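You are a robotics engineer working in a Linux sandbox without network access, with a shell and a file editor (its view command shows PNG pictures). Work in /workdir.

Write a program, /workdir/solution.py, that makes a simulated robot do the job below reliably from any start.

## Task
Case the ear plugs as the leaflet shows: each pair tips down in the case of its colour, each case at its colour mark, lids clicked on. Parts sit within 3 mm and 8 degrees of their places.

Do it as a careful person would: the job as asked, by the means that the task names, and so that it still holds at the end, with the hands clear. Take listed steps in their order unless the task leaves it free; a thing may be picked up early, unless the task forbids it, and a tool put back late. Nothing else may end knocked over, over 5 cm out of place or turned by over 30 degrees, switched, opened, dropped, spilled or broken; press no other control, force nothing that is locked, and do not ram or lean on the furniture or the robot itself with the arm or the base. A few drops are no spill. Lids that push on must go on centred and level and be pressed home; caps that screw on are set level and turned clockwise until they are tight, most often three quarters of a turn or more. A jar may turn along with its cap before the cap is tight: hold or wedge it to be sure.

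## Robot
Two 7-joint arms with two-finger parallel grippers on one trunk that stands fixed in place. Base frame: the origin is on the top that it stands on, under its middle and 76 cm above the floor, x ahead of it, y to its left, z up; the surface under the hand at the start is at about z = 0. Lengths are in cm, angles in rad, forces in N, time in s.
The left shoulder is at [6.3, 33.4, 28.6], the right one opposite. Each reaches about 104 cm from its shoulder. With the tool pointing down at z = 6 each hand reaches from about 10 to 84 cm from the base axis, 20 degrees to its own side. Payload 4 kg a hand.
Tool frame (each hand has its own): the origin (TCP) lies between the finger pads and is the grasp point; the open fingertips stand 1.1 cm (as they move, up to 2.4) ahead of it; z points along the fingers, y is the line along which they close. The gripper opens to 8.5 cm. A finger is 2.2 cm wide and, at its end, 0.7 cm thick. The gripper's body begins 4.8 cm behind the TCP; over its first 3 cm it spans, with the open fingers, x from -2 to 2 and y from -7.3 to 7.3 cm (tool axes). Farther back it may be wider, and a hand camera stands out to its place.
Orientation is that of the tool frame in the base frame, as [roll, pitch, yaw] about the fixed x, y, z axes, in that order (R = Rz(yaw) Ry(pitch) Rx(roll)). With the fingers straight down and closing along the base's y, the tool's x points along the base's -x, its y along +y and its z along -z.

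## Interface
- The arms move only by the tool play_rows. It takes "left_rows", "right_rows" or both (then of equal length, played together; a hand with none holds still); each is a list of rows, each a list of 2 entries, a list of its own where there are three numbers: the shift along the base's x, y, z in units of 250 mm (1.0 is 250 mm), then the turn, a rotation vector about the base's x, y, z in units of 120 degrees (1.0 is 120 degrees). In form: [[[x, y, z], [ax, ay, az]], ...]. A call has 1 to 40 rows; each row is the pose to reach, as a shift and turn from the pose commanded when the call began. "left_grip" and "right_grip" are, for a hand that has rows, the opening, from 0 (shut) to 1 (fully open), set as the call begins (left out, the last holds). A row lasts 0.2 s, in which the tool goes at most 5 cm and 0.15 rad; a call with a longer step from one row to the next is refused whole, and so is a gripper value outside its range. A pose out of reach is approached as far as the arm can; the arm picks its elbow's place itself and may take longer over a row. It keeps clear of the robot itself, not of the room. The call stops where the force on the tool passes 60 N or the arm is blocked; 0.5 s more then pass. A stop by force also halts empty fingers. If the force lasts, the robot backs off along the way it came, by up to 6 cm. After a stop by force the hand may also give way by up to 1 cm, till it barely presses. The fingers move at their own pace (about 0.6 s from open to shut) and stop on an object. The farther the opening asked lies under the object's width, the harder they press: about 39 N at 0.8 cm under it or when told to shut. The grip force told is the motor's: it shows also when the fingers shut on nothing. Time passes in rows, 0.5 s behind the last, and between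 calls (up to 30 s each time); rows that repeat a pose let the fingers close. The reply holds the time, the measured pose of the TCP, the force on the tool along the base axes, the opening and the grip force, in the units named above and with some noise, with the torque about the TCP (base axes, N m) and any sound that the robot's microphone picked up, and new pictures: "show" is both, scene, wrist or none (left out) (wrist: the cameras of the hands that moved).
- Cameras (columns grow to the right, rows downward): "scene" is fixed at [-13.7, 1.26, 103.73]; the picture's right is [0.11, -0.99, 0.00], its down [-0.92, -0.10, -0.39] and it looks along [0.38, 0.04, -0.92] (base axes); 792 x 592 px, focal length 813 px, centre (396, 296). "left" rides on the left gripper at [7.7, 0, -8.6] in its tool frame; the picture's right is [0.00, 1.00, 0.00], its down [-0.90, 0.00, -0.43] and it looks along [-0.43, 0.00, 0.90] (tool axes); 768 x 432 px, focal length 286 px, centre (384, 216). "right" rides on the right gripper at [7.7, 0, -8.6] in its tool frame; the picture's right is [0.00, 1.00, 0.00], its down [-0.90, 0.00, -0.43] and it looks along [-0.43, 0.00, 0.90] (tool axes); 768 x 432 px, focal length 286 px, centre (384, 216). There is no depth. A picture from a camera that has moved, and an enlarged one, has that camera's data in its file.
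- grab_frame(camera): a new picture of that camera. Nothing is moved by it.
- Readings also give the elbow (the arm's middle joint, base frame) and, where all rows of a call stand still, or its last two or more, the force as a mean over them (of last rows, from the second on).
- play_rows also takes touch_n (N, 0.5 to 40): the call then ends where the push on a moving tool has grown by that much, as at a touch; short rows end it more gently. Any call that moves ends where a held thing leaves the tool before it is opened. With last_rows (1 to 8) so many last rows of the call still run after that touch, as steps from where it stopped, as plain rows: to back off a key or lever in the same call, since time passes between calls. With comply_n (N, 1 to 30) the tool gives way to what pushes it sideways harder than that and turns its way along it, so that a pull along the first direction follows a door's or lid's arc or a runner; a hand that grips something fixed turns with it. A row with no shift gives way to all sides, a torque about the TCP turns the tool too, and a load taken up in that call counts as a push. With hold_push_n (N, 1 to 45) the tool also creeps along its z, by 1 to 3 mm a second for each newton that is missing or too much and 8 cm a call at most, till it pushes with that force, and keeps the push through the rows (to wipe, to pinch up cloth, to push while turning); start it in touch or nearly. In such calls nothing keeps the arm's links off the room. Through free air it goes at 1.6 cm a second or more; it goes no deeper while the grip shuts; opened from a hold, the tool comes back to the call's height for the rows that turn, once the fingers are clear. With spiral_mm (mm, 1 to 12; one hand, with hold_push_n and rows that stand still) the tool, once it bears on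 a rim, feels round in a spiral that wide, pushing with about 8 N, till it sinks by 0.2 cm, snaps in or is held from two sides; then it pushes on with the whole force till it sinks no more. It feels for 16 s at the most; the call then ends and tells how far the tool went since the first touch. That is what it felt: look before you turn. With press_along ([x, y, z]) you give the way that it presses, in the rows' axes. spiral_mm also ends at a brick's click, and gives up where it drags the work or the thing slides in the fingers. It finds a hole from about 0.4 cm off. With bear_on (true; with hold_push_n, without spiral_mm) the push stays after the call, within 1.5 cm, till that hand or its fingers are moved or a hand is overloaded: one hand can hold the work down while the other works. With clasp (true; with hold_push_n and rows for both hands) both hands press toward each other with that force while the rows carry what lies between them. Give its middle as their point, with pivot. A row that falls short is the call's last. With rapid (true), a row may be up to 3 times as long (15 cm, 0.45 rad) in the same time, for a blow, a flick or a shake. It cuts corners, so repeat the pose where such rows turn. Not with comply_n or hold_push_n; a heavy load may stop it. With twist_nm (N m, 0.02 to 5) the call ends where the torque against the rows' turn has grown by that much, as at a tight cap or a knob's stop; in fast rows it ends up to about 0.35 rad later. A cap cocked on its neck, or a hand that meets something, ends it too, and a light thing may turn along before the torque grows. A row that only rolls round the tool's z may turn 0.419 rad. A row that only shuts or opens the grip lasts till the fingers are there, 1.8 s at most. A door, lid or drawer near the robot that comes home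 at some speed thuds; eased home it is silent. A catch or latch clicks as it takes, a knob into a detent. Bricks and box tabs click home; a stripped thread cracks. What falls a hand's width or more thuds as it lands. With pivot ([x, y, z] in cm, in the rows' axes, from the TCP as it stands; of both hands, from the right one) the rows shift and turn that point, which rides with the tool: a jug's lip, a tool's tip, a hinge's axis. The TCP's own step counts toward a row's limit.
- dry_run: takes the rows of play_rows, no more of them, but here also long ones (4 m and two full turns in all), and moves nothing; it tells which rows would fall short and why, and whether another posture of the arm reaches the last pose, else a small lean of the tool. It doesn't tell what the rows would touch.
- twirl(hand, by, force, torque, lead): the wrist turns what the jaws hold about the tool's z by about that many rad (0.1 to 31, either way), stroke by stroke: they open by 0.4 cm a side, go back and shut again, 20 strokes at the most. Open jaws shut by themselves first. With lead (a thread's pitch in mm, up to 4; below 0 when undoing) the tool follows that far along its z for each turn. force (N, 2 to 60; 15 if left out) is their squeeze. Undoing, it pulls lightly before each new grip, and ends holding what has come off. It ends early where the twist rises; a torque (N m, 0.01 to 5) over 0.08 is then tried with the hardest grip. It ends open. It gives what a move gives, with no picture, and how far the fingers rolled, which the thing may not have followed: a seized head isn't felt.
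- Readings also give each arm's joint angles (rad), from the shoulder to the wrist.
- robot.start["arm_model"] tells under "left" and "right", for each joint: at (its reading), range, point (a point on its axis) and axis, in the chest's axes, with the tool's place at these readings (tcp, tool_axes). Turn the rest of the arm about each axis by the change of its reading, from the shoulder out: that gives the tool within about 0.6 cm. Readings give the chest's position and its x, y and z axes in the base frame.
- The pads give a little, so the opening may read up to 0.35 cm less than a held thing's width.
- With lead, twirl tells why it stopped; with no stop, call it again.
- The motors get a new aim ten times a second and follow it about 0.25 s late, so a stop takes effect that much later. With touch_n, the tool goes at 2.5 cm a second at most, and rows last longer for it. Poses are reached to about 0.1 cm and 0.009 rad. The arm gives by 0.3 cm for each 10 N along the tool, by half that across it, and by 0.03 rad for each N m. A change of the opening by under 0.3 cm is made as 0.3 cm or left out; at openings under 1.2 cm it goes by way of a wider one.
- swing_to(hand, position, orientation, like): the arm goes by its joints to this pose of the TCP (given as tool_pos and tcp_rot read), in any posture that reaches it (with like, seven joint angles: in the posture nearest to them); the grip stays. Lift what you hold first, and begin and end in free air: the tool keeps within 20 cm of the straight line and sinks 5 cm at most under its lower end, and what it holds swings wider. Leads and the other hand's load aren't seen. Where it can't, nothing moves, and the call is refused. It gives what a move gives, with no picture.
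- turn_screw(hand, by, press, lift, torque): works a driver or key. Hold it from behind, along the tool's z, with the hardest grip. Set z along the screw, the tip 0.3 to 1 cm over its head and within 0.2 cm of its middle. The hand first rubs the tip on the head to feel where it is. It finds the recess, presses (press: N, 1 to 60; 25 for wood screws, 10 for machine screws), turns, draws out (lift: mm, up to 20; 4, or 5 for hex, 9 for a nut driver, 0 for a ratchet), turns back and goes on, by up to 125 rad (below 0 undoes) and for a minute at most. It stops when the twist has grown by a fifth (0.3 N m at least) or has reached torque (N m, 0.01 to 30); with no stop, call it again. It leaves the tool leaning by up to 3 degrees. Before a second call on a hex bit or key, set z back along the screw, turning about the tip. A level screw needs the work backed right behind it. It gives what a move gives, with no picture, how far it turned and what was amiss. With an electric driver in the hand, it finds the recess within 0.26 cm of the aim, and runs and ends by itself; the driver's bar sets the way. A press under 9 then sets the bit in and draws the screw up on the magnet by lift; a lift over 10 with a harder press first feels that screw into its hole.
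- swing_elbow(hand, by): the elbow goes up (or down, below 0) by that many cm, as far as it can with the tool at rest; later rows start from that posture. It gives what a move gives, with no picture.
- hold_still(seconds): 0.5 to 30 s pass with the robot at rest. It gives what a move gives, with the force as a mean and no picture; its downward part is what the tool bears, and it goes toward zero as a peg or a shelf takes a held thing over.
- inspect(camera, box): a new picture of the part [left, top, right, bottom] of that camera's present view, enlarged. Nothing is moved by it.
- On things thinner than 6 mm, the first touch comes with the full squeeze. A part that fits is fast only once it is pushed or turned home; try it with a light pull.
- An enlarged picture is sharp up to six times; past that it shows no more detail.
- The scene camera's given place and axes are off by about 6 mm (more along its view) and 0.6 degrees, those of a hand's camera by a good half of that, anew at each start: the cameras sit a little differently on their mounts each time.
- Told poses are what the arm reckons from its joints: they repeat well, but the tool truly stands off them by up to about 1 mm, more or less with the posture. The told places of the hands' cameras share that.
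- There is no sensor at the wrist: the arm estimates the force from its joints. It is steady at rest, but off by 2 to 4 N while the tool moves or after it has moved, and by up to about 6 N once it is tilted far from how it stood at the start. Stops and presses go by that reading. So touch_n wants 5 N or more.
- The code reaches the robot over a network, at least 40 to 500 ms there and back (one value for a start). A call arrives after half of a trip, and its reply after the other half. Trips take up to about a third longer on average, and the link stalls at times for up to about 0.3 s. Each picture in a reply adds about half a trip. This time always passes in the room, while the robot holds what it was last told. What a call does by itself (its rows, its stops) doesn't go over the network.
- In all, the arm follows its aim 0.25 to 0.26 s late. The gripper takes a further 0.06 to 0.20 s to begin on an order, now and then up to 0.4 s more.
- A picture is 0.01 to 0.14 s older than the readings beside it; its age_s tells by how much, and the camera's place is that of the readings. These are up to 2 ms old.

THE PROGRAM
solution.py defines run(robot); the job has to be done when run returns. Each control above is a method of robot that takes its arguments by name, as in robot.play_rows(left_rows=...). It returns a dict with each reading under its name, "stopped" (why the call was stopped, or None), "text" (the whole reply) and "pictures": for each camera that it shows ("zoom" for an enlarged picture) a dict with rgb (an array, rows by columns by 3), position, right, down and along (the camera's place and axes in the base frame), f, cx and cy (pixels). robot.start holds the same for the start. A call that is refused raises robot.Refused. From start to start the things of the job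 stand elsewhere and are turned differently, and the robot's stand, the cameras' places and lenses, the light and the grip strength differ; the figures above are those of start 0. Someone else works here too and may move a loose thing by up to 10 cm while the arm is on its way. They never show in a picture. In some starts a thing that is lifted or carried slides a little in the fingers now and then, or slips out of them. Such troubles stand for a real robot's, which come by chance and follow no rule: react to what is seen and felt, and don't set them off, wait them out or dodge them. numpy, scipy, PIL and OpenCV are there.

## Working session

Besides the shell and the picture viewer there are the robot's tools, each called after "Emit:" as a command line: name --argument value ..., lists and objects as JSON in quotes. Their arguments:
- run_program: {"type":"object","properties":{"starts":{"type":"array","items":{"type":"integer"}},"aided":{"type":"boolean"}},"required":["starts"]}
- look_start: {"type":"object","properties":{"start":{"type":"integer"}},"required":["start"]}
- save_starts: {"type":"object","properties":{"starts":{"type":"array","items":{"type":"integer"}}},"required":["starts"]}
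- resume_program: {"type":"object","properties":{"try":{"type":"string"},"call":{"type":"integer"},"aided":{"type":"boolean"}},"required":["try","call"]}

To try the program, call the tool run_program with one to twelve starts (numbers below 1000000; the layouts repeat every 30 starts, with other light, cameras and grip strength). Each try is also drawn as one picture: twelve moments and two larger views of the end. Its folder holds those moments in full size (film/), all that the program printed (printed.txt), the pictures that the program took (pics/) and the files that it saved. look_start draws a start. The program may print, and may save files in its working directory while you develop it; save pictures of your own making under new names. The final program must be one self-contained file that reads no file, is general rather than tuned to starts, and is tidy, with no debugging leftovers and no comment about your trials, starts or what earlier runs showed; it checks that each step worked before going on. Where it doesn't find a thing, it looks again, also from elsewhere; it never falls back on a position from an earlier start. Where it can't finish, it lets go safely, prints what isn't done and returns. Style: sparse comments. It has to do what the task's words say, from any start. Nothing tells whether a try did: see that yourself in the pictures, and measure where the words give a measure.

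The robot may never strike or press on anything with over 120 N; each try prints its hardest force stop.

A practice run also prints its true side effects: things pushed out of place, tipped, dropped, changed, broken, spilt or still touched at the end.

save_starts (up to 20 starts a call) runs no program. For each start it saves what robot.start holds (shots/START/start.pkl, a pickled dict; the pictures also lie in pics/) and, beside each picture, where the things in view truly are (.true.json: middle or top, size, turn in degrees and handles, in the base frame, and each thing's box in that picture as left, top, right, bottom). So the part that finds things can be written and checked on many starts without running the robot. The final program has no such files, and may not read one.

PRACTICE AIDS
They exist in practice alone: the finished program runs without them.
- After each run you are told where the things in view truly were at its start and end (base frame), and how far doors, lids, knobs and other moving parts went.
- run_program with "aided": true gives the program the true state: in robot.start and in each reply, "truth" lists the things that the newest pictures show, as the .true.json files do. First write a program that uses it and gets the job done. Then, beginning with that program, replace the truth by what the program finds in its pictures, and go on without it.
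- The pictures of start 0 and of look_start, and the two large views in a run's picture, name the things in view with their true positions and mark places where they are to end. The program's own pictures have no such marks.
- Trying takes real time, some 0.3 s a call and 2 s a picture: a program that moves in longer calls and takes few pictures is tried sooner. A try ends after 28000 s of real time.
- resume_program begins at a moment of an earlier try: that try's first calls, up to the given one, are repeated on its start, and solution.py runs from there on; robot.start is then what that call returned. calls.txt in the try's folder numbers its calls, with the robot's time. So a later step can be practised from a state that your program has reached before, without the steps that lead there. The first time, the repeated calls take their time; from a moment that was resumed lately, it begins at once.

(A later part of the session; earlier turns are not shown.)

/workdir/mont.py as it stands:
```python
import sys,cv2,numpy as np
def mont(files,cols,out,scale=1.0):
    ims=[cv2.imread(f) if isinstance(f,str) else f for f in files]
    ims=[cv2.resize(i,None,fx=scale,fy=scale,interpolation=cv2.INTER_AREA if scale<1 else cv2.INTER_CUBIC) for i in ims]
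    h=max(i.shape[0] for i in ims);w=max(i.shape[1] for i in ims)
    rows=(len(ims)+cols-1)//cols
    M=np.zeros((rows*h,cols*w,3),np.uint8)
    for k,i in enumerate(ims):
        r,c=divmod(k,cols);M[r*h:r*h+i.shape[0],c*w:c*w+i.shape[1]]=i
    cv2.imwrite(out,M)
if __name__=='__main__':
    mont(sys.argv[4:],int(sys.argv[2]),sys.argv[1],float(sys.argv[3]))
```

```bash
cd /workdir && cat src/f_plan.py src/b_parts.py
```

```text
# ---------------------------------------------------------------- grasps and clearance

FAR = 2.5
HOVER = 3.5
WIDTH_OF_STEM = 0.55


def grown(boxes, margin):
    boxes = np.array(boxes).reshape(-1, 4, 4)
    boxes[:, :3, :3] *= 1 + margin / np.linalg.norm(boxes[:, :3, :3], axis=1, keepdims=True)
    return boxes


def gaps(A, B):
    """For each box of B, how far at least it is from all boxes of A, up to FAR. Below 0 they overlap."""
    A = np.reshape(A, (-1, 4, 4))
    apart = A[:, None, :3, 3] - B[:, :3, 3]
    i, j = np.nonzero((abs(apart) - abs(A[:, None, :3, :3]).sum(3) - abs(B[:, :3, :3]).sum(2)).max(2) < FAR)
    edges = np.concatenate([A[i, :3, :3], B[j, :3, :3]], 2)
    sides = unit(edges.transpose(0, 2, 1))
    axes = np.concatenate([sides, np.cross(sides[:, :3, None], sides[:, None, 3:]).reshape(-1, 9, 3)], 1)
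    along = abs(axes @ apart[i, j, :, None])[..., 0] - abs(axes @ edges).sum(2)
    least = np.full(len(B), FAR)
    np.minimum.at(least, j, ((along - 1e-4) / (norm(axes) + 1e-9)).max(1))
    return least


def gripper(opening):
    return np.concatenate([fingers(opening), HAND])


def lowest(boxes):
    return np.min(boxes[:, 2, 3] - abs(boxes[:, 2, :3]).sum(1))


def backed_off(T, by):
    """The pose drawn back upward, square to the line along which the fingers close."""
    return shifted(T, by * unit(Z - T[:3, 1] * T[2, 1]))


def resting_at(spot, shape, T):
    """The pose shifted so that the shape's middle is over the spot and its lowest point just off it."""
    foot = apply(T, np.vstack(shape.pieces))[:, 2].min()
    return shifted(T, spot - np.r_[apply(T, Z * shape.middle)[:2], foot - 0.05])


def crowding(T, width, opening, obstacles):
    """How tight it is for the hand to come down to a pose and shut there; infinite if it would touch."""
    swept = [backed_off(T, by) @ gripper(opening) for by in (0, 1.5, HOVER, 7)]
    swept += [T @ fingers(w) for w in (width, (width + opening) / 2)]
    room = gaps(np.concatenate(swept), obstacles)
    return np.sum(np.maximum(0, 1 - room / 0.8) ** 2) if room.min() > 0 else np.inf


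@dataclass
class Grasp:
    """The tool's pose in a thing's frame, once the shutting fingers have turned the thing by twist.

    Only some grasps let the thing be put in its place.
    """
    pose: np.ndarray
    twist: np.ndarray
    width: float
    cost: float
    seats: bool


def grasps(thing):
    up = thing.pose[2, :3]
    found = []

    def add(tip, closing, approach, width, cost, seats, twist=0.0):
        tilt = angle(-approach, up)
        if tilt < rad(62) and abs(closing @ up) < 0.6:
            T = pose(tip - approach * fingertip(width), np.c_[np.cross(closing, approach), closing, approach])
            turned = nudged(np.eye(4), np.r_[0, 0, 0, up * twist], Z * thing.shape.middle)
            found.append(Grasp(T, turned, width, cost + 2 * abs(twist) + (tilt / rad(50)) ** 2, seats))

    leans = rad(np.arange(-60, 61, 10))
    standing = thing.tilt < rad(45)
    if thing.kind == "plug":
        sides, twists, asides = [(Y, 1.2), (-Y, 1.2)], rad((0, 20, -20, 35, -35)), (0, 0.4, -0.4, 0.8, -0.8)
        turns = np.arange(0, 360, 15) if standing else (90, 270, 80, 100, 260, 280)
        shifts = (0, 0.35, -0.35) if standing else (0, 0.25, -0.25, 0.5, -0.5, 0.75, -0.75)
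        for a, lean, aside, higher in itertools.product(rad(turns), leans[1:-1], shifts, (0, 0.25)):
            closing = turn(Z * a) @ X
            approach = turn(closing * lean) @ -Z
            tip = Z * (max(1.9, 1.7 + 0.56 * np.tan(abs(lean))) + higher) + aside * np.cross(closing, approach)
            cost = (lean / rad(45)) ** 2 + abs(aside) + 4 * higher + 2 * abs(closing @ up)
            add(tip, closing, approach, WIDTH_OF_STEM, cost, True)
    else:
        sides, twists, asides = [(Y, 3.2), (-Y, 3.2), (X, 5.4), (-X, 5.4)], (0,), (0,)
        for (closing, width), lean, aside, higher in itertools.product(sides if standing else [], leans[2:-2],
                                                                       (0, 1, -1), (0, 0.35)):
            height = (0.9 if thing.kind == "case" else 0.55) + higher + 1.1 * np.sin(abs(lean))
            tip = Z * height + np.cross(closing, Z) * aside * (1.0 if width < 4 else 0.4)
            cost = (lean / rad(35)) ** 2 + 0.8 * abs(aside) + 6 * higher
            add(tip, closing, turn(closing * lean) @ -Z, width, cost, width < 4)
    for (closing, width), lean, aside, twist in itertools.product([] if standing else sides, leans, asides, twists):
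        approach = turn(closing * lean) @ unit(closing * (closing @ up) - up)
        tip = Z * thing.shape.middle + 0.25 * approach + aside * np.cross(closing, approach)
        add(tip, closing, approach, width, abs(aside), False, twist)
    return sorted(found, key=lambda grasp: grasp.cost)


@dataclass
class Plan:
    cost: float
    arm: Arm
    thing: Thing
    grasp: Grasp
    opening: float
    goal: np.ndarray

    @property
    def pick(self):
        return self.thing.pose @ self.grasp.twist @ self.grasp.pose


def plans(thing, goals, obstacles, arms, reluctance):
    """Ways to move a thing to one of the (pose, cost) pairs that goals gives for a grasp."""
    found = []
    for grasp in grasps(thing):
        if len({id(plan.grasp) for plan in found}) > 8 and grasp.cost + 0.6 > min(plan.cost for plan in found):
            break
        pick, options = thing.pose @ grasp.twist @ grasp.pose, goals(grasp)
        able = [arm for arm in arms if options and max(arm.strain(pick), arm.strain(backed_off(pick, 7))) < 1]
        if not able:
            continue
        tight, opening = min((crowding(pick, grasp.width, grasp.width + slack, obstacles) + extra, grasp.width + slack)
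                             for slack, extra in ((1.5, 0), (0.8, 0.6)))
        for goal, extra in options if tight < np.inf else []:
            place = goal @ grasp.pose
            cost = grasp.cost + tight + extra + crowding(place, grasp.width, grasp.width + 1, obstacles)
            for arm in able if cost < np.inf else []:
                strains = np.array([arm.strain(pick), arm.strain(place), arm.strain(shifted(place, Z * HOVER))])
                travel = abs(arm.split(pick)[3] - arm.split(place)[3]) / 15
                if strains.max() < 1:
                    found.append(Plan(cost + reluctance(arm, pick) + strains @ strains + travel,
                                      arm, thing, grasp, opening, goal))
    return found


# ---------------------------------------------------------------- shapes

COLOURS = ("red", "teal", "purple", "white")
BOARD_TOP, STAND_TOP = 0.9, 3.1
PLACES = (9.3, 3.1, -3.1, -9.3)
MARK_X, POCKET_X, POCKET_DEPTH = -1.48, 1.2, 0.7
HOLE_X, PLUG_SEAT, LID_SEAT = 1.15, 0.5, 1.8
CUBE = np.array(list(itertools.product((-1.0, 1.0), repeat=3)))


def box(x, y, z):
    """A box, as the matrix that takes the cube from -1 to 1 there."""
    spans = np.array([x, y, z], float)
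    return pose(spans.mean(1), np.diag((spans[:, 1] - spans[:, 0]) / 2))


def bar(a, b, half_x, half_y):
    """A box from a to b, both in the y-z plane."""
    a, b = np.array(a), np.array(b)
    return pose((a + b) / 2, np.c_[X * half_x, np.cross(unit(b - a), X) * half_y, (b - a) / 2])


def drum(radius, z):
    """Boxes that together make an eight-sided column."""
    return [pose(R=turn(Z * a)) @ box((-radius, radius), (-0.41 * radius, 0.41 * radius), z) for a in rad((0, 45, 90, 135))]


def ring(half_x, half_y, radius, z, at=(0, 0)):
    points = []
    for k, (sx, sy) in enumerate(((1, 1), (-1, 1), (-1, -1), (1, -1))):
        a = (k + np.linspace(0, 1, 6)) * np.pi / 2
        points.append(np.c_[at[0] + sx * (half_x - radius) + radius * np.cos(a),
                            at[1] + sy * (half_y - radius) + radius * np.sin(a), np.full(6, z)])
    return np.vstack(points)


def circle(radius, z, at=(0, 0)):
    a = np.linspace(0, 2 * np.pi, 20, endpoint=False)
    return np.c_[at[0] + radius * np.cos(a), at[1] + radius * np.sin(a), np.full(20, z)]


def lathe(*profile):
    return np.vstack([circle(r, z) for z, r in profile])


@dataclass
class Shape:
    """Convex pieces make the silhouette; rims are flat outlines that face up. The origin is at the foot."""
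    pieces: list
    rims: list
    boxes: list
    middle: float


CASE = Shape([np.vstack([ring(2.7, 1.6, 0.55, 0.05), ring(2.7, 1.6, 0.55, 1.75)]),
              np.vstack([ring(2.5, 1.4, 0.45, 1.8), ring(2.5, 1.4, 0.45, 2.15), ring(2.35, 1.3, 0.35, 2.3)])],
             [(circle(0.78, 2.3, (x, 0)), "dark") for x in (-HOLE_X, HOLE_X)],
             [box((-2.7, 2.7), (-1.6, 1.6), (0, 1.8)), box((-2.5, 2.5), (-1.4, 1.4), (1.8, 2.3))], 1.15)
CASE_TOP = Shape([np.vstack([ring(2.7, 1.6, 0.55, z) for z in (0.6, 1.75)]), CASE.pieces[1]], CASE.rims, [], 1.15)
LID = Shape([np.vstack([ring(2.7, 1.6, 0.55, 0), ring(2.7, 1.6, 0.55, 2.1), ring(2.5, 1.4, 0.35, 2.3)])],
            [], [box((-2.7, 2.7), (-1.6, 1.6), (0, 2.3))], 1.15)
PLUG = Shape([lathe((0, 0.18), (0.45, 0.375), (0.93, 0.515), (1.47, 0.62)),
              lathe((1.47, 0.3), (2.95, 0.3), (3.0, 0.25))], [],
             [box((-0.55, 0.55), (-0.55, 0.55), (0.2, 1.55)), box((-0.3, 0.3), (-0.3, 0.3), (0, 3))], 1.5)
HOLE = Shape([], [(circle(0.78, 2.3 - PLUG_SEAT), "dark")], [], 2.3 - PLUG_SEAT)
STEM = Shape([lathe((1.75, 0.3), (2.95, 0.3), (3.0, 0.25))], [], [], 2.5)
STAND = Shape([np.vstack([ring(4.16, 13.01, 0.6, 0), ring(4.2, 13.1, 0.6, -2.2)])],
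              [(ring(0.45, 2.5, 0.2, 0, (MARK_X, y)), "any") for y in PLACES],
              [box((-4.2, 4.2), (-13.1, 13.1), (-2.2, 0))], 0.0)
BOARD = Shape([], [(ring(12, 35, 0.01, 0), "any")],
              [box((-12, 12), (-35, 35), (-2, 0))] +
              [box((x - 1.25, x + 1.25), (-33.4, -17.2), (0, 1.9)) for x in (-6.2, 0.2)], 0.0)
LEAFLET = Shape([], [], [pose(R=turn(Y * rad(20))) @ box((0, 3), (-21, 21), (0, 28.5))], 0.0)
MAST = box((-12, 8.5), (-5, 5), (0, 99))
BEYOND = np.array([box((21, 60), (-60, 60), (-1, 6)), box((-9, 60), (43, 60), (-1, 4)),
                   box((12, 60), (-60, -39), (-1, 4)), box((-9, 60), (-80, -54), (-1, 42))])
SHAPES = {"case": CASE, "plug": PLUG, "lid": LID}


@dataclass(eq=False)
class Thing:
    kind: str
    colour: str
    pose: np.ndarray
    score: float = 0.0

    @property
    def shape(self):
        return SHAPES[self.kind]

    @property
    def centre(self):
        return apply(self.pose, Z * self.shape.middle)

    @property
    def tilt(self):
        return angle(self.pose[:3, 2], Z)

    @property
    def boxes(self):
        return self.pose @ np.array(self.shape.boxes)

    @property
    def name(self):
        return f"{self.colour} {self.kind}"


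FULL_OPENING = 8.5


def fingertip(opening):
    """How far the fingertips stand ahead of the TCP."""
    return np.sqrt(5.75 ** 2 - (opening / 2 - 0.55) ** 2) - 3.36


def fingers(opening):
    """Boxes of the two fingers in the tool frame; the pads come first."""
    w, tip = opening / 2, fingertip(opening)
    one = [box((-1.1, 1.1), (w, w + 0.7), (tip - 3.8, tip)),
           box((-0.75, 0.75), (w + 0.7, w + 1.3), (tip - 3.8, tip - 1.15)),
           box((-1.9, 1.9), (w + 0.1, w + 1.25), (tip - 5.1, tip - 3.9)),
           bar((0, w + 0.7, tip - 4.5), (0, 1.3, -7.7), 1.9, 0.6),
           bar((0, w + 1.0, tip - 4.3), (0, w + 2.4, tip - 6.3), 1.35, 0.6),
           bar((0, w + 2.4, tip - 6.1), (0, 3.6 + 0.7 * w, -8.0), 1.35, 0.65)]
    return np.array([mirror @ part for part in one for mirror in (np.eye(4), np.diag([1.0, -1, 1, 1]))])


HAND = np.array([box((-3.8, 3.8), (-4.3, 4.3), (-14, -7)), *drum(4.2, (-33, -14)),
                 pose((7.7, 0, -8.6), turn(Y * rad(-25.5))) @ box((-1.7, 1.7), (-2.3, 2.3), (-3, 0.3))])
```

```bash
cd /workdir && cat src/g_job.py
```

```text
# ---------------------------------------------------------------- the job

@dataclass(eq=False)
class Step:
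    """One part to put in its place. The place is given in the stand's frame."""
    kind: str
    colour: str
    case: str
    place: np.ndarray
    done: bool = False

    @property
    def name(self):
        return f"{self.colour} {self.kind}"


class Job:
    def __init__(self, robot):
        self.arms = [Arm(robot, "right"), Arm(robot, "left")]
        self.arm = self.stand = self.board = self.leaflet = None
        self.steps, self.loose, self.failures, self.taken = [], [], [], []
        self.held = self.held_pose = self.held_width = None
        self.stands = {}
        self.surveys = {arm: 0 for arm in self.arms}
        self.last_seen = {}

    # ---- what stands where

    def placed(self):
        return [Thing(step.kind, step.colour, self.stand @ step.place) for step in self.steps if step.done]

    def columns(self, top):
        return [pose((*arm.shoulder[:2], 0)) @ B for arm in self.arms for B in drum(4.8, (0, top))]

    def obstacles(self, spared=None, margin=0.12, gone=()):
        """Everything the hand must keep off. What lies beyond the board's surroundings counts as taken."""
        boxes = [box((-99, 199), (-199, 199), (-9, 0)), *grown(self.columns(34) + [MAST], 0.3)]
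        if self.board is not None:
            beyond = self.board @ BEYOND
            boxes += [*(beyond if spared is None else beyond[gaps(spared.boxes, beyond) > 1]),
                      *self.board @ np.array(BOARD.boxes), self.stand @ STAND.boxes[0]]
            boxes += [B for thing in self.loose + self.placed() if thing not in (spared, *gone) for B in thing.boxes]
        if self.leaflet is not None:
            boxes += [*grown(self.leaflet @ LEAFLET.boxes[0], 0.4)]
        return grown(boxes, margin)

    # ---- getting about

    def load(self):
        return np.zeros((0, 4, 4)) if self.held is None else self.held_pose @ np.array(self.held.shape.boxes)

    def ways_out(self, T, body, level):
        """Lists of poses that lead from a pose to the air over the stand, where the hand may straighten up."""
        x, y = self.stand[:2, 3]

        def straight(S):
            S = pose(S[:3, 3], tool_axes(self.arm.split(T)[3]))
            return shifted(S, Z * (level - lowest(S @ body)))

        ways = [[T], [T, straight(T)]]
        for span in (10, 99):
            over = pose((x, np.clip(T[1, 3], y - span, y + span), T[2, 3]), T[:3, :3])
            ways += [[T, over], [T, over, straight(over)]]
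        return ways

    def route(self, target, opening=None, spared=None):
        """The shortest of some free ways to a pose, if need be through the air over the stand; or None."""
        arm, obstacles = self.arm, self.obstacles(spared)
        body = np.concatenate([gripper(arm.opening), gripper(opening or arm.opening), self.load()])
        routes = []
        for level in (7.5, 11, 16) if self.held is None else (4.9, 5.6, 6.8, 7.5, 11, 16):
            ends = [shifted(T, Z * max(0, level - lowest(T @ body))) for T in (arm.aim, target)]
            for out, back in itertools.product(*(self.ways_out(T, body, level) for T in ends)):
                route = [*out, *back[::-1], target]
                routes.append((3 * level + len(route) + norm(np.diff([T[:3, 3] for T in route], axis=0)).sum(), route))

        def free(route):
            way = arm.path(route, 2.0)[len(arm.path(route[:1], 2.0)):]
            wanted = np.minimum(0.6, gaps([T @ body for T in (route[0], target)], obstacles) - 0.05)
            return (all(arm.strain(T) < 1.25 for T in way[::3])
                    and (gaps([T @ body for T in way], obstacles) > wanted).all())

        clear = filter(free, (route for _, route in sorted(routes, key=lambda r: r[0])))
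        return next((route for route in itertools.islice(clear, 30) if arm.reaches(*route)), None)

    def travel(self, target, opening=None, spared=None, offsets=()):
        """Goes to a pose in free air; given offsets, to the one beside it that leaves most room, if any will do."""
        arm, obstacles = self.arm, self.obstacles(spared)
        body = np.concatenate([gripper(arm.opening), self.load()])
        beside = [(min(1.5, gaps(T @ body, obstacles).min()), T) for T in map(partial(shifted, target), offsets)]
        beside = (T for room, T in sorted(beside, key=lambda option: -option[0])
                  if room > 0.5 and arm.strain(T) < 0.9 and arm.reaches(shifted(arm.aim, Z * 5), T))
        for T in itertools.chain(beside, [target]):
            route = self.route(T, opening, spared)
            if route is not None:
                return arm.move(*route, step=4.0 if self.held is None else 3.0, opening=opening)
        raise Failed("there is no free way")

    def over_stand(self, x, y, z, heading, lean=0):
        return pose((self.stand[0, 3] + x, self.stand[1, 3] + y, z), tool_axes(rad(heading), rad(lean)))

    def use(self, arm):
        """Makes this arm the one at work, with the other parked."""
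        if arm is not self.arm:
            self.put_arm_away()
            arm.unpark(self.stand[:3, 3])
            self.arm = arm
            arm.move(self.over_stand(1, 0, 30, 90 * arm.side))
        if arm not in self.stands:
            self.calibrate()
        self.stand = self.stands[arm]

    def put_arm_away(self):
        if not self.arm.parked:
            self.travel(self.over_stand(1, 0, 24, 90 * self.arm.side), FULL_OPENING)
            self.arm.park()

    # ---- looking

    def find_stand(self):
        arm = self.arm
        for x, y in ((27, 0), (27, -12), (27, 12), (34, 0), (22, 0)):
            high = pose((x, y, max(24, arm.aim[2, 3])), tool_axes(arm.side * np.pi / 2, rad(10)))
            arm.move(shifted(arm.aim, Z * (high[2, 3] - arm.aim[2, 3])), high, opening=FULL_OPENING)
            arm.move(shifted(high, Z * (24 - high[2, 3])))
            (stand,), score = spot_stand([arm.look()], Chart((8, 52), (-38, 38)), rad(np.arange(-24, 25, 3)))
            if score > 0.55:
                self.stand = stand
                return
        raise Failed("the stand isn't in sight")

    def calibrate(self):
        arm, home = self.arm, 90 * self.arm.side
        for height in (9.5, 11.5, 13):
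            views = []
            for x, y, z, heading, lean in ((6, 8, 23, -home, 0), (0, -4, height, -home, 0), (1, 0, height + 3, 180, 0),
                                           (0, -6, height, home, 0), (2, 5, height, home, 0),
                                           (-3, 13, 16, home, 25), (6, -9, 16, home, 25)):
                T = self.over_stand(x, y * arm.side, z, heading, lean)
                if arm.reaches(T):
                    arm.move(T, opening=FULL_OPENING)
                    views.append(arm.look().without([B for thing in self.placed() for B in thing.boxes], 0.5))
            stand, score = calibrate(arm, self.stand, views)
            if score > 0.6:
                self.stand = self.stands[arm] = stand
                arm.calibrated = True
                return views
            arm.mount = arm.mount if arm.calibrated else np.eye(4)
            self.find_stand()
        raise Failed("the hand's camera doesn't make out the stand")

    def list_steps(self, views):
        """The leaflet's order: cases, then the pairs of plugs, then the lids. The marks tell the places."""
        strength = np.zeros((4, 4))
        for view, (k, y) in itertools.product(views, enumerate(PLACES)):
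            rgb, seen = view.sample(view.project([apply(self.stand, [(MARK_X, y + d, 0) for d in (-1, 0, 1)])]))
            strength[k, :3] += [np.sum(cue(rgb, colour) * seen) for colour in COLOURS[:3]]
        order = max(itertools.permutations(range(4)), key=lambda order: strength[order, range(4)].sum())
        seats = {colour: pose((POCKET_X, PLACES[k], -POCKET_DEPTH), turn(Z * np.pi / 2))
                 for colour, k in zip(COLOURS, order)}
        self.steps = [Step("case", c, c, seats[c]) for c in COLOURS]
        self.steps += [Step("plug", c, c, seats[c] @ pose((x, 0, PLUG_SEAT))) for c in COLOURS for x in (HOLE_X, -HOLE_X)]
        self.steps += [Step("lid", "clear", c, seats[c] @ pose(Z * LID_SEAT)) for c in COLOURS]

    def survey(self, arm):
        """Looks over the half of the bench across from this arm, from other places each time."""
        self.use(arm)
        turn_no, views = self.surveys[arm], []
        self.surveys[arm] += 1
        for k in range(-2, 6):
            T = self.over_stand(-3 if (k + turn_no) % 2 else 7, -arm.side * (7.5 * k - 2 + 3 * (turn_no % 3)),
                                (16, 18, 14)[turn_no % 3], 90 * arm.side, 25)
            if arm.strain(T) < 1 and arm.reaches(T):
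                arm.move(T) if views else self.travel(T, FULL_OPENING)
                views.append(arm.look())
        if self.board is None:
            self.board = fit(BOARD, self.stand @ pose((3.2, 0, BOARD_TOP - STAND_TOP)), views, "any", (1, 0.6, 0.3), FLAT)[0]
        if self.leaflet is None:
            self.leaflet = find_leaflet(self.stand, views)
        self.take_stock(views, np.sort(self.stand[1, 3] + arm.side * np.array([14, -52])))

    def take_stock(self, views, span):
        chart = Chart((7, self.stand[0, 3] + 27), span)
        screens = self.columns(18) + ([] if self.leaflet is None else [self.leaflet @ LEAFLET.boxes[0]])
        over_stand = chart.covered([self.stand @ STAND.boxes[0]], 1)
        floors = [(0, ~chart.covered(screens, 0.2)), (2.3, over_stand), (3.9, over_stand)]
        views = [view.without(screens, 0.3) for view in views]
        marks = {step.colour: [self.stand @ box((MARK_X - 0.45, MARK_X + 0.45), step.place[1, 3] + np.array([-2.5, 2.5]),
                                               (-0.01, 0.01))] for step in self.steps[:4]}
        found, placed = [], self.placed()
        for kind, colour in dict.fromkeys((step.kind, step.colour) for step in self.steps):
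            count = self.wanted(f"{colour} {kind}")
            if count:
                lost = f"{colour} {kind}" in self.last_seen
                alike = (colour,) if kind != "lid" else ("white", "clear")
                known = [B for thing in found + placed if thing.colour in alike for B in thing.boxes]
                if kind != "case":
                    known += marks.get(colour, marks["white"] if lost else [self.stand @ STAND.boxes[0]])
                found += search(kind, colour, count, chart, [view.without(known, 0.25) for view in views],
                                floors if lost else floors[:1], lost)
        for thing in self.loose:
            showing = [view for view in views if view.shows(thing.centre)]
            if all(norm(thing.centre - other.centre) > 1.2 for other in found) and (
                    len(showing) < 2 or thing.score > 0.6 and measure(thing, showing).score > 0.5):
                found.append(thing)
        self.loose = []
        for thing in sorted(found, key=lambda thing: -thing.score):
            doubled = thing.score < 0.6 and any(gaps(thing.boxes, other.boxes).min() < -0.2 for other in self.loose)
            if not doubled and sum(other.name == thing.name for other in self.loose) < self.wanted(thing.name):
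                self.loose.append(thing)

    def wanted(self, name):
        return sum(step.name == name and not step.done for step in self.steps)

    def candidates(self, step):
        """The loose things that would do for a step. Looks for them while some are unaccounted for."""
        def known(least):
            return [thing for thing in self.loose if thing.name == step.name and thing.score > least]

        hint = self.last_seen.get(step.name)
        order = sorted(self.arms, key=lambda arm: self.surveys[arm] if hint is None
                       else arm.side * (hint[1] - self.stand[1, 3]))
        for k, arm in enumerate(order * 3):
            if (len(known(0.5)) >= self.wanted(step.name) if k < 2 else known(0.6 if k < 4 else 0)):
                break
            self.survey(arm)
        if not known(0):
            raise Missing(f"no {step.name} is in sight")
        return known(0.6) or known(0)

    def lose(self, thing, why):
        self.last_seen[thing.name] = thing.centre
        self.loose = [other for other in self.loose if other is not thing]
        raise Failed(f"the {thing.name} {why}")

    # ---- choosing a way

    def seat_goals(self, step, grasp):
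        if not grasp.seats:
            return []
        seat = self.stand @ step.place
        if step.kind != "plug":
            return [(seat @ pose(R=turn(Z * a)), 0) for a in (0, np.pi)]
        pads = lowest(grasp.pose @ fingers(grasp.width)[:2])
        drop = max(0.25, 2.05 - pads)
        closing = np.arctan2(grasp.pose[1, 1], grasp.pose[0, 1])
        return [(seat @ pose(Z * drop, turn(Z * (a - closing))), drop + 0.5 * abs(np.cos(a)))
                for a in rad((90, 270, 45, 135, 225, 315, 0, 180)) if drop < 1.15]

    def spare_goals(self, thing, spots, grasp):
        """Poses on a free spot of the board, the thing turned a quarter toward upright if it had tumbled."""
        up, closing = thing.pose[2, :3], grasp.pose[:3, 1]
        if thing.kind == "plug":
            ups = [] if grasp.seats and thing.tilt > rad(45) else [up]
        else:
            ups = [Z] if up[2] > -0.7 else [np.cross(closing, Z), np.cross(Z, closing)]
        goals = []
        for up, spot, a in itertools.product(ups, spots, rad((0, 90, 180, 270))):
            R = turn(swing(up, Z))
            T = resting_at(spot, thing.shape, pose(R=turn(Z * (a - heading_of(R @ grasp.pose[:3, :3]))) @ R))
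            tilt = angle(T[:3, :3] @ grasp.pose[:3, 2], -Z)
            if tilt < rad(62) and abs(up @ closing) < 0.2:
                goals.append((T, (tilt / rad(50)) ** 2 + abs(up[0]) * (thing.kind != "plug")))
        return goals

    def free_spots(self, thing):
        obstacles = np.array([*self.obstacles(thing), *self.taken])
        spots = [apply(self.board, (x, y, 0)) for x in (-7, -3, 1, 5) for y in range(-30, 31, 3)
                 if any(count and arm.side * y <= 0 for arm, count in self.surveys.items())]
        room = [gaps(pose(spot) @ box((-2.5, 2.5), (-2.5, 2.5), (FAR, FAR + 1)), obstacles).min() for spot in spots]
        return [spots[k] for k in np.argsort(np.round(np.negative(room), 1) + 0.01 * norm(spots - self.stand[:3, 3]))[:3]]

    def reluctance(self, arm, pick):
        """The cost of changing arms, and of trying again much the same as has failed."""
        changes = [inv(pick) @ plan.pick for plan in self.failures if plan.arm is arm]
        return 1.5 * (arm is not self.arm) + sum(norm(T[:3, 3]) < 3 and norm(rotvec(T[:3, :3])) < 0.5 for T in changes)

    def leads_on(self, plan, known):
        """Whether a plug that is put aside can be seated from there."""
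        thing, key = plan.thing, tuple(plan.goal[:3, 2:].round(1).flat)
        if thing.kind == "plug" and key not in known:
            step = next(step for step in self.steps if step.name == thing.name and not step.done)
            ways = plans(tidied(Thing(thing.kind, thing.colour, plan.goal)), partial(self.seat_goals, step),
                         self.obstacles(thing), self.arms, lambda *_: 0)
            known[key] = len({id(way.grasp) for way in ways}) > 3
        return known.get(key, True)

    def options(self, thing, step=None, gone=()):
        """Plans that take a thing to a step's place or, with no step, to a spare spot."""
        goals = partial(self.seat_goals, step) if step else partial(self.spare_goals, thing, self.free_spots(thing))
        return plans(thing, goals, self.obstacles(thing, gone=gone), self.arms, self.reluctance)

    def in_the_way(self, thing):
        """The parts next to a thing, the nearest first, if it could be taken with them gone."""
        near = [other for other in self.loose if other is not thing and norm(other.centre - thing.centre) < 8]
        near.sort(key=lambda other: norm(other.centre - thing.centre))
        return near if near and self.options(thing, gone=near) else []

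    def choose(self, step, aside_first):
        """The best plan that an arm can carry out, and whether it ends in the step's place."""
        things = self.candidates(step)

        def tasks():
            yield from ((things, direct) for direct in (not aside_first, aside_first))
            yield from (([other], False) for thing in things for other in self.in_the_way(thing))

        for movers, direct in tasks():
            stand, known = self.stand, {}
            options = [plan for thing in movers for plan in self.options(thing, step if direct else None)]
            options.sort(key=lambda plan: plan.cost - 2 * plan.thing.score)
            for arm in dict.fromkeys(plan.arm for plan in options):
                own = (plan for plan in options if plan.arm is arm and (direct or self.leads_on(plan, known)))
                out_of_reach = []
                for plan in itertools.islice((plan for plan in own if id(plan.grasp) not in out_of_reach), 20):
                    self.use(arm)
                    rise = shifted(arm.aim, Z * 5)
                    pick, place = ([backed_off(T, by) for by in (7, 0, 7)] for T in (plan.pick, plan.goal @ plan.grasp.pose))
                    if not (arm.reaches(rise, *pick) and self.route(pick[0], plan.opening, plan.thing)):
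                        out_of_reach.append(id(plan.grasp))
                    elif arm.reaches(rise, *pick, *place):
                        plan.goal = self.stand @ inv(stand) @ plan.goal
                        return plan, direct
        self.lose(things[0], "can't be got at")

    # ---- handling

    def line_up(self, plan):
        """Hovers over the thing and measures it from there; false if the plan no longer fits."""
        arm, thing = self.arm, plan.thing
        aside = 3.5 * unit(np.cross(plan.pick[:3, 1], Z))
        self.travel(backed_off(plan.pick, 7), plan.opening, thing, (aside, -aside))
        views = [arm.look(thing.centre, 9)]
        if thing.score < 0.6 and measure(thing, views).score < 0.6:
            self.lose(thing, "isn't where it seemed to be")
        arm.move(backed_off(plan.pick, HOVER))
        views.append(arm.look(thing.centre, 8))
        seen = measure(thing, views)
        if agreement(thing.shape, seen.pose, views[1:], thing.colour) < 0.3:
            self.lose(thing, "isn't where it was")
        planned = plan.pick
        thing.pose, thing.score = seen.pose, seen.score
        change = inv(planned) @ plan.pick
        return (norm(change[:3, 3]) < 1.2 and norm(rotvec(change[:3, :3])) < rad(14)
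                and crowding(plan.pick, plan.grasp.width, plan.opening, self.obstacles(thing, 0.03)) < np.inf
                and arm.reaches(backed_off(plan.pick, HOVER), plan.pick, shifted(plan.pick, Z * 5)))

    def take(self, plan):
        arm, thing, pick = self.arm, plan.thing, plan.pick
        arm.move(backed_off(pick, HOVER - 0.5))
        arm.attempt(backed_off(pick, 0.6), pick, step=0.45, touch_n=8)
        if norm(arm.pose[:3, 3] - pick[:3, 3]) < 0.3:
            arm.grip(0)
        if abs(arm.opening - plan.grasp.width) > 0.2 + 0.07 * plan.grasp.width:
            arm.grip(plan.opening)
            arm.move(backed_off(arm.aim, HOVER + 1), step=1.5)
            self.lose(thing, "wasn't caught")
        self.loose.remove(thing)
        self.held, self.held_pose, self.held_width = thing, inv(plan.grasp.pose), plan.grasp.width
        self.held_pose[[0, 2], 3] = (inv(arm.pose) @ thing.pose @ plan.grasp.twist)[[0, 2], 3]
        arm.move(shifted(arm.aim, Z * HOVER), step=1.5)

    def check_hold(self):
        """Measures how the thing sits between the fingers by now."""
        arm, thing = self.arm, self.held
        if not self.holding():
            raise Failed(f"the {thing.name} slipped out")
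        T = arm.pose @ self.held_pose
        view = arm.look(apply(T, Z * thing.shape.middle), 5 if thing.kind == "plug" else 8)
        self.held_pose = inv(arm.pose) @ measure_held(thing, T, view)

    def check_stand(self):
        """Makes sure that the stand hasn't been moved, as far as it is in sight."""
        screens = [B for thing in self.placed() for B in thing.boxes] + list(self.arm.pose @ self.load())
        view = self.arm.look().without(screens, 0.2)
        if find_edges(STAND, self.stand, view, "any", 0.1)[4] > 0.25:
            stand, score = fit(STAND, self.stand, [view], "any", (0.35, 0.2, 0.12, 0.1), (1, 1, 1e-3, 1e-4, 1e-4, 0.01))
            if score < 0.4 or norm(stand[:3, 3] - self.stand[:3, 3]) > 0.3:
                self.stands = {}
                raise Failed("the stand has moved")

    def holding(self):
        return self.held is not None and self.arm.opening > 0.35 * self.held_width

    def height_over(self, T):
        return (self.arm.pose @ self.held_pose - T)[2, 3]

    def lower(self, T, past):
        """Lowers the held thing to a pose and a little past it, feeling for a touch."""
        arm, place = self.arm, T @ inv(self.held_pose)
        arm.move(shifted(place, Z * HOVER), step=2.0)
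        if arm.attempt(shifted(place, Z * 1.0), step=0.5, touch_n=8):
            arm.attempt(shifted(place, -Z * past), step=0.2, touch_n=8)

    def let_go(self):
        arm, thing = self.arm, self.held
        self.held = None
        arm.grip(arm.opening + 1)
        arm.move(shifted(arm.aim, Z * (HOVER + 0.5)), step=1.5)
        return thing

    def send_home(self, kind, goal, feel):
        """Lowers the held thing into its place, or so far that it will drop in; false if it doesn't get there."""
        arm = self.arm
        arm.clicked = False
        self.lower(goal, {"case": 0.15, "plug": 0.0, "lid": 0.1}[kind])
        if kind == "lid" and 0.2 < self.height_over(goal) < 0.8:
            arm.press(15)
            if feel and self.height_over(goal) > 0.3:
                arm.feel_in(15)
                self.stands = {}
        return self.height_over(goal) < {"case": 1.2, "plug": 0.7, "lid": 0.3}[kind] or arm.clicked

    def press_lid(self, goal):
        """Presses a lid home with the shut fingertips, unless it stands too high. Gives by how much it does."""
        arm = self.arm
        touch = pose(apply(goal, Z * (2 * LID.middle + fingertip(0))), tool_axes(arm.split(arm.aim)[3]))
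        arm.move(shifted(touch, Z * 1.5), step=2.0, opening=0)
        arm.attempt(shifted(touch, -Z * 0.6), step=0.2, touch_n=8)
        proud = (arm.pose - touch)[2, 3]
        if proud < 0.55:
            arm.press(32)
            if not arm.clicked:
                arm.press(45)
        proud = (arm.pose - touch)[2, 3]
        arm.move(shifted(touch, Z * 3), step=1.5)
        return proud

    def put_in(self, step, plan):
        arm = self.arm
        for attempt in range(3):
            self.travel(shifted(plan.goal @ inv(self.held_pose), Z * HOVER), offsets=(-7.7 * X, 5.5 * X))
            self.check_hold()
            self.check_stand()
            if not self.send_home(step.kind, plan.goal, attempt > 0):
                arm.move(shifted(arm.aim, Z * HOVER), step=1.5)
                continue
            thing = self.let_go()
            thing.pose = plan.goal
            if step.kind != "lid":
                step.done = self.sits(step)
                return step.done or self.lose(thing, "doesn't sit right")
            proud = self.press_lid(plan.goal)
            if proud < (0.3 if arm.clicked else 0.1):
                step.done = True
                return arm.clicked or print(f"The {step.case} lid is pressed down, but no click was heard.")
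            thing.pose = shifted(plan.goal, Z * proud)
            self.loose.append(thing)
            arm.move(backed_off(plan.pick, HOVER + 1), opening=plan.opening)
            self.take(plan)
        self.stands = {}
        raise Failed(f"the {self.held.name} doesn't go home")

    def sits(self, step, least=0.62):
        """Whether the camera sees a case or plug in its place. A case that has lodged is taken up again."""
        seat = self.stand @ step.place
        view = self.arm.look(apply(seat, Z * (STEM if step.kind == "plug" else CASE).middle), 7)
        if step.kind == "plug":
            slide = (0.3, 0.3, 1e-3, 1e-4, 1e-4, 1e-4)
            hole = fit(HOLE, seat, [view], "any", (0.4, 0.25, 0.15, 0.1), slide)[0]
            T, score = fit(STEM, hole, [view], "any", (0.25, 0.15, 0.1, 0.07), slide)
            return score > least and norm(T[:3, 3] - hole[:3, 3]) < 0.3
        case = Thing("case", step.colour, *fit(CASE_TOP, seat, [view], step.colour, (0.6, 0.4, 0.25, 0.15, 0.1, 0.07),
                                               (0.5, 0.5, 0.5, 0.2, 0.2, 0.05)))
        if case.score > 0.55 and (case.tilt > rad(5) or case.pose[2, 3] > seat[2, 3] + 0.35):
            inward = case.pose[:3, 2] if case.tilt > rad(7) else seat[:3, 3] - case.pose[:3, 3]
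            step.place = inv(self.stand) @ shifted(seat, 0.13 * unit(inward * (1, 1, 0)))
            self.loose.append(case)
            raise Failed(f"the {case.name} lodged on the pocket's rim")
        return case.score > 0.55

    def sits_after_all(self, step):
        """Has a fresh look at the place of a case or plug that went missing close to it."""
        seat, hint = self.stand @ step.place, self.last_seen.get(step.name)
        if step.kind == "lid" or hint is None or norm(hint[:2] - seat[:2, 3]) > 4:
            return False
        self.stands = {}
        self.use(self.arm)
        poses = [pose(apply(self.stand @ step.place, Z * 8.5), tool_axes(rad(heading), rad(lean)))
                 for heading in (90 * self.arm.side, -90 * self.arm.side, 180) for lean in (0, 15)]
        self.travel(min(poses, key=self.arm.strain), 3.0)
        return self.sits(step, 0.73)

    def put_aside(self, goal):
        self.travel(shifted(goal @ inv(self.held_pose), Z * HOVER))
        self.check_hold()
        self.lower(goal, 0.15)
        if self.height_over(goal) > 1:
            self.arm.move(shifted(self.arm.aim, Z * HOVER), step=1.5)
            self.taken.append(pose(goal[:3, 3]) @ box((-2, 2), (-2, 2), (0, 2.5)))
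            raise Failed("the spare spot is taken")
        thing = self.let_go()
        thing.pose = goal
        self.loose.append(tidied(thing))

    def recover(self):
        """Empties the hand, setting down what it holds, and raises it."""
        arm, thing = self.arm, self.held
        if self.holding():
            T = arm.pose @ self.held_pose
            for goal in [resting_at(spot, thing.shape, T) for spot in self.free_spots(thing)] + [thing.pose]:
                with contextlib.suppress(Failed):
                    if self.holding():
                        self.put_aside(goal)
        if self.held is not None:
            if self.holding():
                arm.attempt(shifted(arm.aim, -Z * arm.aim[2, 3]), step=0.5, touch_n=7)
            self.last_seen[thing.name], self.held = arm.pose[:3, 3], None
            arm.grip(arm.opening + 1)
        if not arm.parked:
            up = shifted(arm.aim, Z * max(0, 12 - arm.aim[2, 3]))
            inward = np.cross(Z, unit(self.stand[:3, 3] - up[:3, 3]))
            leaning = (pose(up[:3, 3], turn(inward * a) @ up[:3, :3]) for a in (0, 0.15, 0.3, -0.15))
            arm.attempt(next(filter(arm.reaches, leaning), up), step=2.0)

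    def carry_out(self, step):
        self.failures, plan = [], None
        for attempt in range(12):
            try:
                if plan is not None and self.sits_after_all(step):
                    step.done = True
                    return
                plan = None
                plan, direct = self.choose(step, aside_first=len(self.failures) > 1 and attempt % 4 == 3)
                if self.line_up(plan):
                    self.take(plan)
                    self.put_in(step, plan) if direct else self.put_aside(plan.goal)
            except Failed as failure:
                print(f"{step.case} {step.kind}: {failure}")
                self.failures += [] if plan is None else [plan]
                self.recover()
                if isinstance(failure, Missing):
                    return
            if step.done:
                return

    def work(self):
        self.arms[1].park()
        self.find_stand()
        self.list_steps(self.calibrate())
        self.survey(self.arm)
        for k, step in enumerate(self.steps):
            if k and step.kind != self.steps[k - 1].kind:
                self.stands = {}
            if all(other.done for other in self.steps[:k] if other.case == step.case and other.kind != step.kind):
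                self.carry_out(step)
        self.put_arm_away()


def run(robot):
    job = Job(robot)
    try:
        job.work()
    except Failed as failure:
        print(f"Stopped: {failure}.")
    undone = [f"{step.case} {step.kind}" for step in job.steps if not step.done]
    print("Not done: " + (", ".join(undone) or "everything") if undone or not job.steps else "All done.")
```

```bash
cd /workdir && cat dbg.py t9.py show.py lib.py src/x_debug.py; ls runs/029_start16 runs/029_start16/film
```

```text
from show import *
import collections
class R0: pass
def blank():
    r=R0(); r.start=pickle.load(open('shots/0/start.pkl','rb')); return Job(r)
def state(V,k):
    j=blank(); p=V[k].p; j.stand=p['stand']; j.list_steps(V[1:7]); j.board=p.get('board'); j.leaflet=p.get('leaflet')
    for s in j.steps: s.done=any(s.kind==a and norm((j.stand@s.place-T)[:3,3])<.5 for a,b,T in p['placed'])
    j.loose=[Thing(*t) for t in p.get('loose',[])]; return j
def why(j,th,goals,arms=None):
    ob=j.obstacles(th); c=collections.Counter(); arms=arms or j.arms
    for g in grasps(th):
        pick=th.pose@g.twist@g.pose; o=goals(g)
        if not o: c['nogoal']+=1; continue
        if min(max(a.strain(pick),a.strain(backed_off(pick,7))) for a in arms)>=1: c['strain']+=1; continue
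        if crowding(pick,g.width,g.width+.8,ob)==np.inf:
            B=np.concatenate([backed_off(pick,b)@gripper(g.width+.8) for b in(0,1.5,3.5,7)]); r=gaps(B,ob); k=np.argmin(r)
            c['pick%d/%d'%(k,np.argmin(gaps(ob[k],B))%18)]+=1; continue
        ok=[goal for goal,e in o if crowding(goal@g.pose,g.width,g.width+1,ob)<np.inf]
        if not ok:
            c['place']+=1; continue
        if not any(max(a.strain(pick),a.strain(goal@g.pose))<1 for a in arms for goal in ok): c['strain2']+=1; continue
        c['ok']+=1
    print(th.name,th.centre.round(1),round(np.degrees(th.tilt)),dict(c.most_common()))
from dbg import *
L=load('runs/028_start10/log.pkl'); V=views(L)
ks=[i for i,p in enumerate(L) if 60<p['call']<=87]
j=state(V,ks[0]); j.surveys[j.arms[0]]=1; j.last_seen['red case']=np.array([26,27,2])
j.take_stock([V[k] for k in ks],np.sort(j.stand[1,3]-np.array([14,-52])))
for t in j.loose: print(t.name,t.centre.round(1),round(np.degrees(t.tilt)),round(np.degrees(heading_of(t.pose))),round(t.score,2))
th=j.loose[0]
why(j,th,partial(j.seat_goals,j.steps[0]))
grid([draw(V[k],[(t.shape,t.pose) for t in j.loose],False) for k in ks[3:7]],2,'s8')
from lib import *
def views(run):
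    L=load(glob.glob(f'runs/{run}*/log.pkl')[0]) if isinstance(run,str) else run
    out=[]
    for p in L:
        a=Fake(p['hand']); a.mount=p['mount']; a.calibrated=bool(np.any(p['mount']!=np.eye(4))); out.append(mkview(p,a))
    return out
def grid(ims,cols,name):
    h,w=ims[0].shape[:2]; ims=[cv2.resize(i,(w,h)) for i in ims]
    while len(ims)%cols: ims.append(ims[0]*0)
    cv2.imwrite(f'v/{name}.png',np.vstack([np.hstack(ims[i:i+cols]) for i in range(0,len(ims),cols)]))
import glob,pickle,time,sys,os
for _f in sorted(glob.glob('/workdir/src/[a-w]_*.py')): exec(compile(open(_f).read(),_f,'exec'))
from dev import load
from mont import mont
STANDS={4:(24.3,-5),15:(24.3,-5),18:(24.3,-5),27:(24.3,-5),7:(29.3,-5),12:(24.3,5),17:(24.3,5),0:(29.3,0),14:(29.3,0),23:(29.3,0),28:(24.3,0)}
class Fake:
    def __init__(s,name): s.name=name; s.mount=np.eye(4); s.calibrated=False
def mkview(p,arm):
    arm.pose,arm.opening=p['tool'],p['opening']; v=View(p,arm); v.p=p; return v
def draw(v,items,mask=True,k=1):
    im=cv2.resize(np.ascontiguousarray(v.p['rgb'][...,::-1] if hasattr(v,'p') else v.rgb[...,::-1].astype(np.uint8)),None,fx=k,fy=k,interpolation=cv2.INTER_CUBIC)
    if mask:
        cs,_=cv2.findContours(v.hidden,cv2.RETR_LIST,cv2.CHAIN_APPROX_NONE); cv2.drawContours(im,[c*k for c in cs],-1,(0,255,255),1)
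    for sh,T in items:
        for P,n,c in outlines(sh,T,v,'any'):
            for u in v.project(P): cv2.circle(im,tuple(np.clip(np.round((u+.5)*k-.5),-9999,9999).astype(int).tolist()),0 if k==1 else 1,(0,255,0),-1)
    return im
def sets():
    for f in sorted(glob.glob('/workdir/runs/009_*/log.pkl')+glob.glob('/workdir/runs/010_*/log.pkl')):
        yield int(f.split('start')[1].split('/')[0]),load(f)
NAMES={'case':'sample case','plug':'sample ear plug','lid':'sample case lid'}
def cmp(th,TR):
    ts=[t for t in TR if t['name']==NAMES[th.kind]]
    if not ts: return None,None,None,None
    t=min(ts,key=lambda t:norm(th.centre-t['centre']))
    dy=(np.degrees(heading_of(th.pose))-t['yaw']+90)%180-90 if th.kind!='plug' else 0
    return t,th.centre-t['centre'],np.degrees(th.tilt)-t['tilt'],dy


import pickle, sys, time, traceback
_run=run
MAXFAIL=9
def run(robot):
    log=[]; out=open('out.txt','w'); st={'trace':[],'truth':[], 'calls':0,'t':0}
    NAMES={'case':'sample case','plug':'sample ear plug','lid':'sample case lid'}
    def pr(*a): print(f"[{st['calls']} {st['t']:.0f}s]",*a,file=out,flush=True)
    class Spy:
        start=robot.start; Refused=robot.Refused
        def __getattr__(s,n):
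            def call(**k):
                r=getattr(robot,n)(**k); st['calls']+=1; st['t']=r.get('time',st['t']) or st['t']
                if n in('grab_frame','inspect'):
                    st['pic']=next(iter(r['pictures'].values())); st['truth']=r.get('truth') or []
                else:
                    extra=[l[:230] for l in r['text'].split('\n') if l and 'joints allow' not in l and not l.startswith(('left_','right_','chest','time','truth','head'))]
                    if n=='play_rows' and st.get('job'): st['trace'].append((st['calls'],sys._getframe(3).f_code.co_name,sys._getframe(4).f_code.co_name,st['job'].arm and st['job'].arm.aim.copy(),{a:b for a,b in r.items() if a.endswith('tool_pos')},{a:b[-1] for a,b in k.items() if a.endswith('rows')},r['stopped']))
                    if n=='dry_run': extra=[l for l in extra if 'every row is in reach' not in l][:1]
                    if extra: pr('    .',n,[r.get(h+'_contact_force') for h in('left','right') if h+'_rows' in k],extra)
                return r
            return call
    def tr(th):
        ts=[t for t in st['truth'] if t['name']==NAMES[th.kind]]
        s=f"{th.name} {th.centre.round(2)} tilt {np.degrees(th.tilt):.0f} sc {th.score:.2f}"
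        if not ts: return s
        t=min(ts,key=lambda t:norm(th.centre-t['centre']))
        dy=(np.degrees(heading_of(th.pose))-t['yaw']+90)%180-90 if th.kind!='plug' else 0
        return s+f" | err {(th.centre-t['centre']).round(2)} ttilt {t['tilt']} dyaw {dy:.1f}"
    def wrap(o,n,after=None,before=None):
        f=getattr(o,n) if not isinstance(o,dict) else o[n]
        def g(*a,**k):
            if before: before(*a,**k)
            r=f(*a,**k)
            if after: after(r,*a,**k)
            return r
        setattr(o,n,g) if not isinstance(o,dict) else o.__setitem__(n,g)
    G=Job.work.__globals__
    def looked(v,arm,*a,**k):
        p=dict(st['pic']); f=sys._getframe(2)
        while f.f_code.co_name in('g','<listcomp>','<lambda>'): f=f.f_back
        job=st.get('job'); step=st.get('step')
        p.update(name=f.f_code.co_name,hand=arm.name,tool=arm.pose.copy(),opening=arm.opening,truth=st['truth'],call=st['calls'],mount=arm.mount.copy(),
                 stand=None if job.stand is None else job.stand.copy(),step=step and (step.kind,step.colour,step.place),
                 held=job.held and (job.held.kind,job.held.colour,job.held_pose.copy()),thing=st.get('thing') and (st['thing'].kind,st['thing'].colour,st['thing'].pose.copy()),
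                 placed=[(t.kind,t.colour,t.pose) for t in job.placed()],loose=[(t.kind,t.colour,t.pose.copy(),t.score) for t in job.loose],board=job.board,leaflet=job.leaflet)
        p['png']=cv2.imencode('.png',p.pop('rgb'))[1]; log.append(p); st.setdefault('alltruth',[]).extend(st['truth'])
    wrap(Arm,'look',looked)
    wrap(Job,'work',before=lambda job:st.update(job=job))
    wrap(Job,'carry_out',before=lambda job,s:(st.update(step=s),pr('==',s.case,s.kind)))
    wrap(Job,'line_up',before=lambda job,p:st.update(thing=p.thing),after=lambda r,*a:r or pr('  replan'))
    wrap(G,'calibrate',lambda r,arm,*a:pr('cal',arm.name,r[0][:3,3].round(2),round(r[1],2),arm.mount[:3,3].round(2),rotvec(arm.mount[:3,:3]).round(3)))
    def stock(r,job,*a):
        st['truth']=st.pop('alltruth',[])[::-1]
        pr('stock',' '.join(f'{t.colour[0]}{t.kind[0]}{t.score:.2f}' for t in job.loose), 'leaflet',None if job.leaflet is None else (job.leaflet-job.stand)[:2,3].round(1))
    wrap(Job,'take_stock',stock)
    def chosen(r,job,s,**k):
        p=r[0]; a=p.arm.split(p.pick); b=p.arm.split(p.goal@p.grasp.pose)
        pr('  plan',p.arm.name,'direct' if r[1] else 'ASIDE',f'cost {p.cost:.1f} open {p.opening:.1f} at',p.thing.centre.round(1),f'head {np.degrees(a[3]):.0f}>{np.degrees(b[3]):.0f} lean {np.degrees(norm(a[4:])):.0f}>{np.degrees(norm(b[4:])):.0f}')
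    wrap(Job,'choose',chosen)
    wrap(G,'measure',lambda r,*a:pr('  seen',tr(r)))
    def held(r,th,T,v):
        pr('  held',tr(Thing(th.kind,th.colour,r,agreement(th.shape,r,[v],th.colour))),'moved',(r-T)[:3,3].round(2),'w',v.arm.opening)
    wrap(G,'measure_held',held)
    wrap(Job,'lower',lambda r,job,T,past:pr(f'  lower short {job.height_over(T):.2f} off',(job.arm.pose@job.held_pose-T)[:2,3].round(2),'stand',job.stand[:2,3].round(2)))
    wrap(Job,'send_home',lambda r,job,k,T,a:pr(f'  home {r} {job.height_over(T):.2f} off',(job.arm.pose@job.held_pose-T)[:2,3].round(2)))
    wrap(Job,'press_lid',lambda r,job,T:pr(f'  pressed {job.arm.clicked} {r:.2f}'))
    wrap(Arm,'press',before=lambda arm,f:pr(f'  press {f} from z {arm.pose[2,3]:.2f}'))
    wrap(G,'fit',lambda r,*a,**k:st.update(fit=r))
    wrap(Job,'sits',lambda r,job,s,*a:pr('  sits',r,(st['fit'][0]-job.stand@s.place)[:2,3].round(2),tr(Thing(s.kind,s.colour,job.stand@s.place,st['fit'][1]))))
    wrap(Job,'check_stand',lambda r,job:pr('  stand',(st['fit'][0]-job.stand)[:2,3].round(2) if norm((st['fit'][0]-job.stand)[:3,3])<1 else 'unseen',round(st['fit'][1],2)))
    def failed(job):
        pr('  FAIL',sys.exc_info()[1],'w',job.arm.opening); st['fails']=st.get('fails',0)+1
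        if st['fails']>MAXFAIL: raise RuntimeError('too many failures')
    wrap(Job,'recover',before=failed)
    t0=time.process_time()
    try: _run(Spy())
    except Exception as e: pr(traceback.format_exc()[-900:] if 'too many' not in str(e) else 'ABORT'); print('CRASH')
    finally:
        pr('cpu',round(time.process_time()-t0)); pickle.dump(log,open('log.pkl','wb')); pickle.dump(st['trace'],open('trace.pkl','wb'))
runs/029_start16:
calls.txt
film
film.png
log.pkl
out.txt
pics
printed.txt
solution.py
trace.pkl

runs/029_start16/film:
00_0s.png
01_24s.png
02_47s.png
03_84s.png
04_108s.png
05_135s.png
06_174s.png
07_222s.png
08_282s.png
09_388s.png
10_492s.png
11_588s.png
```

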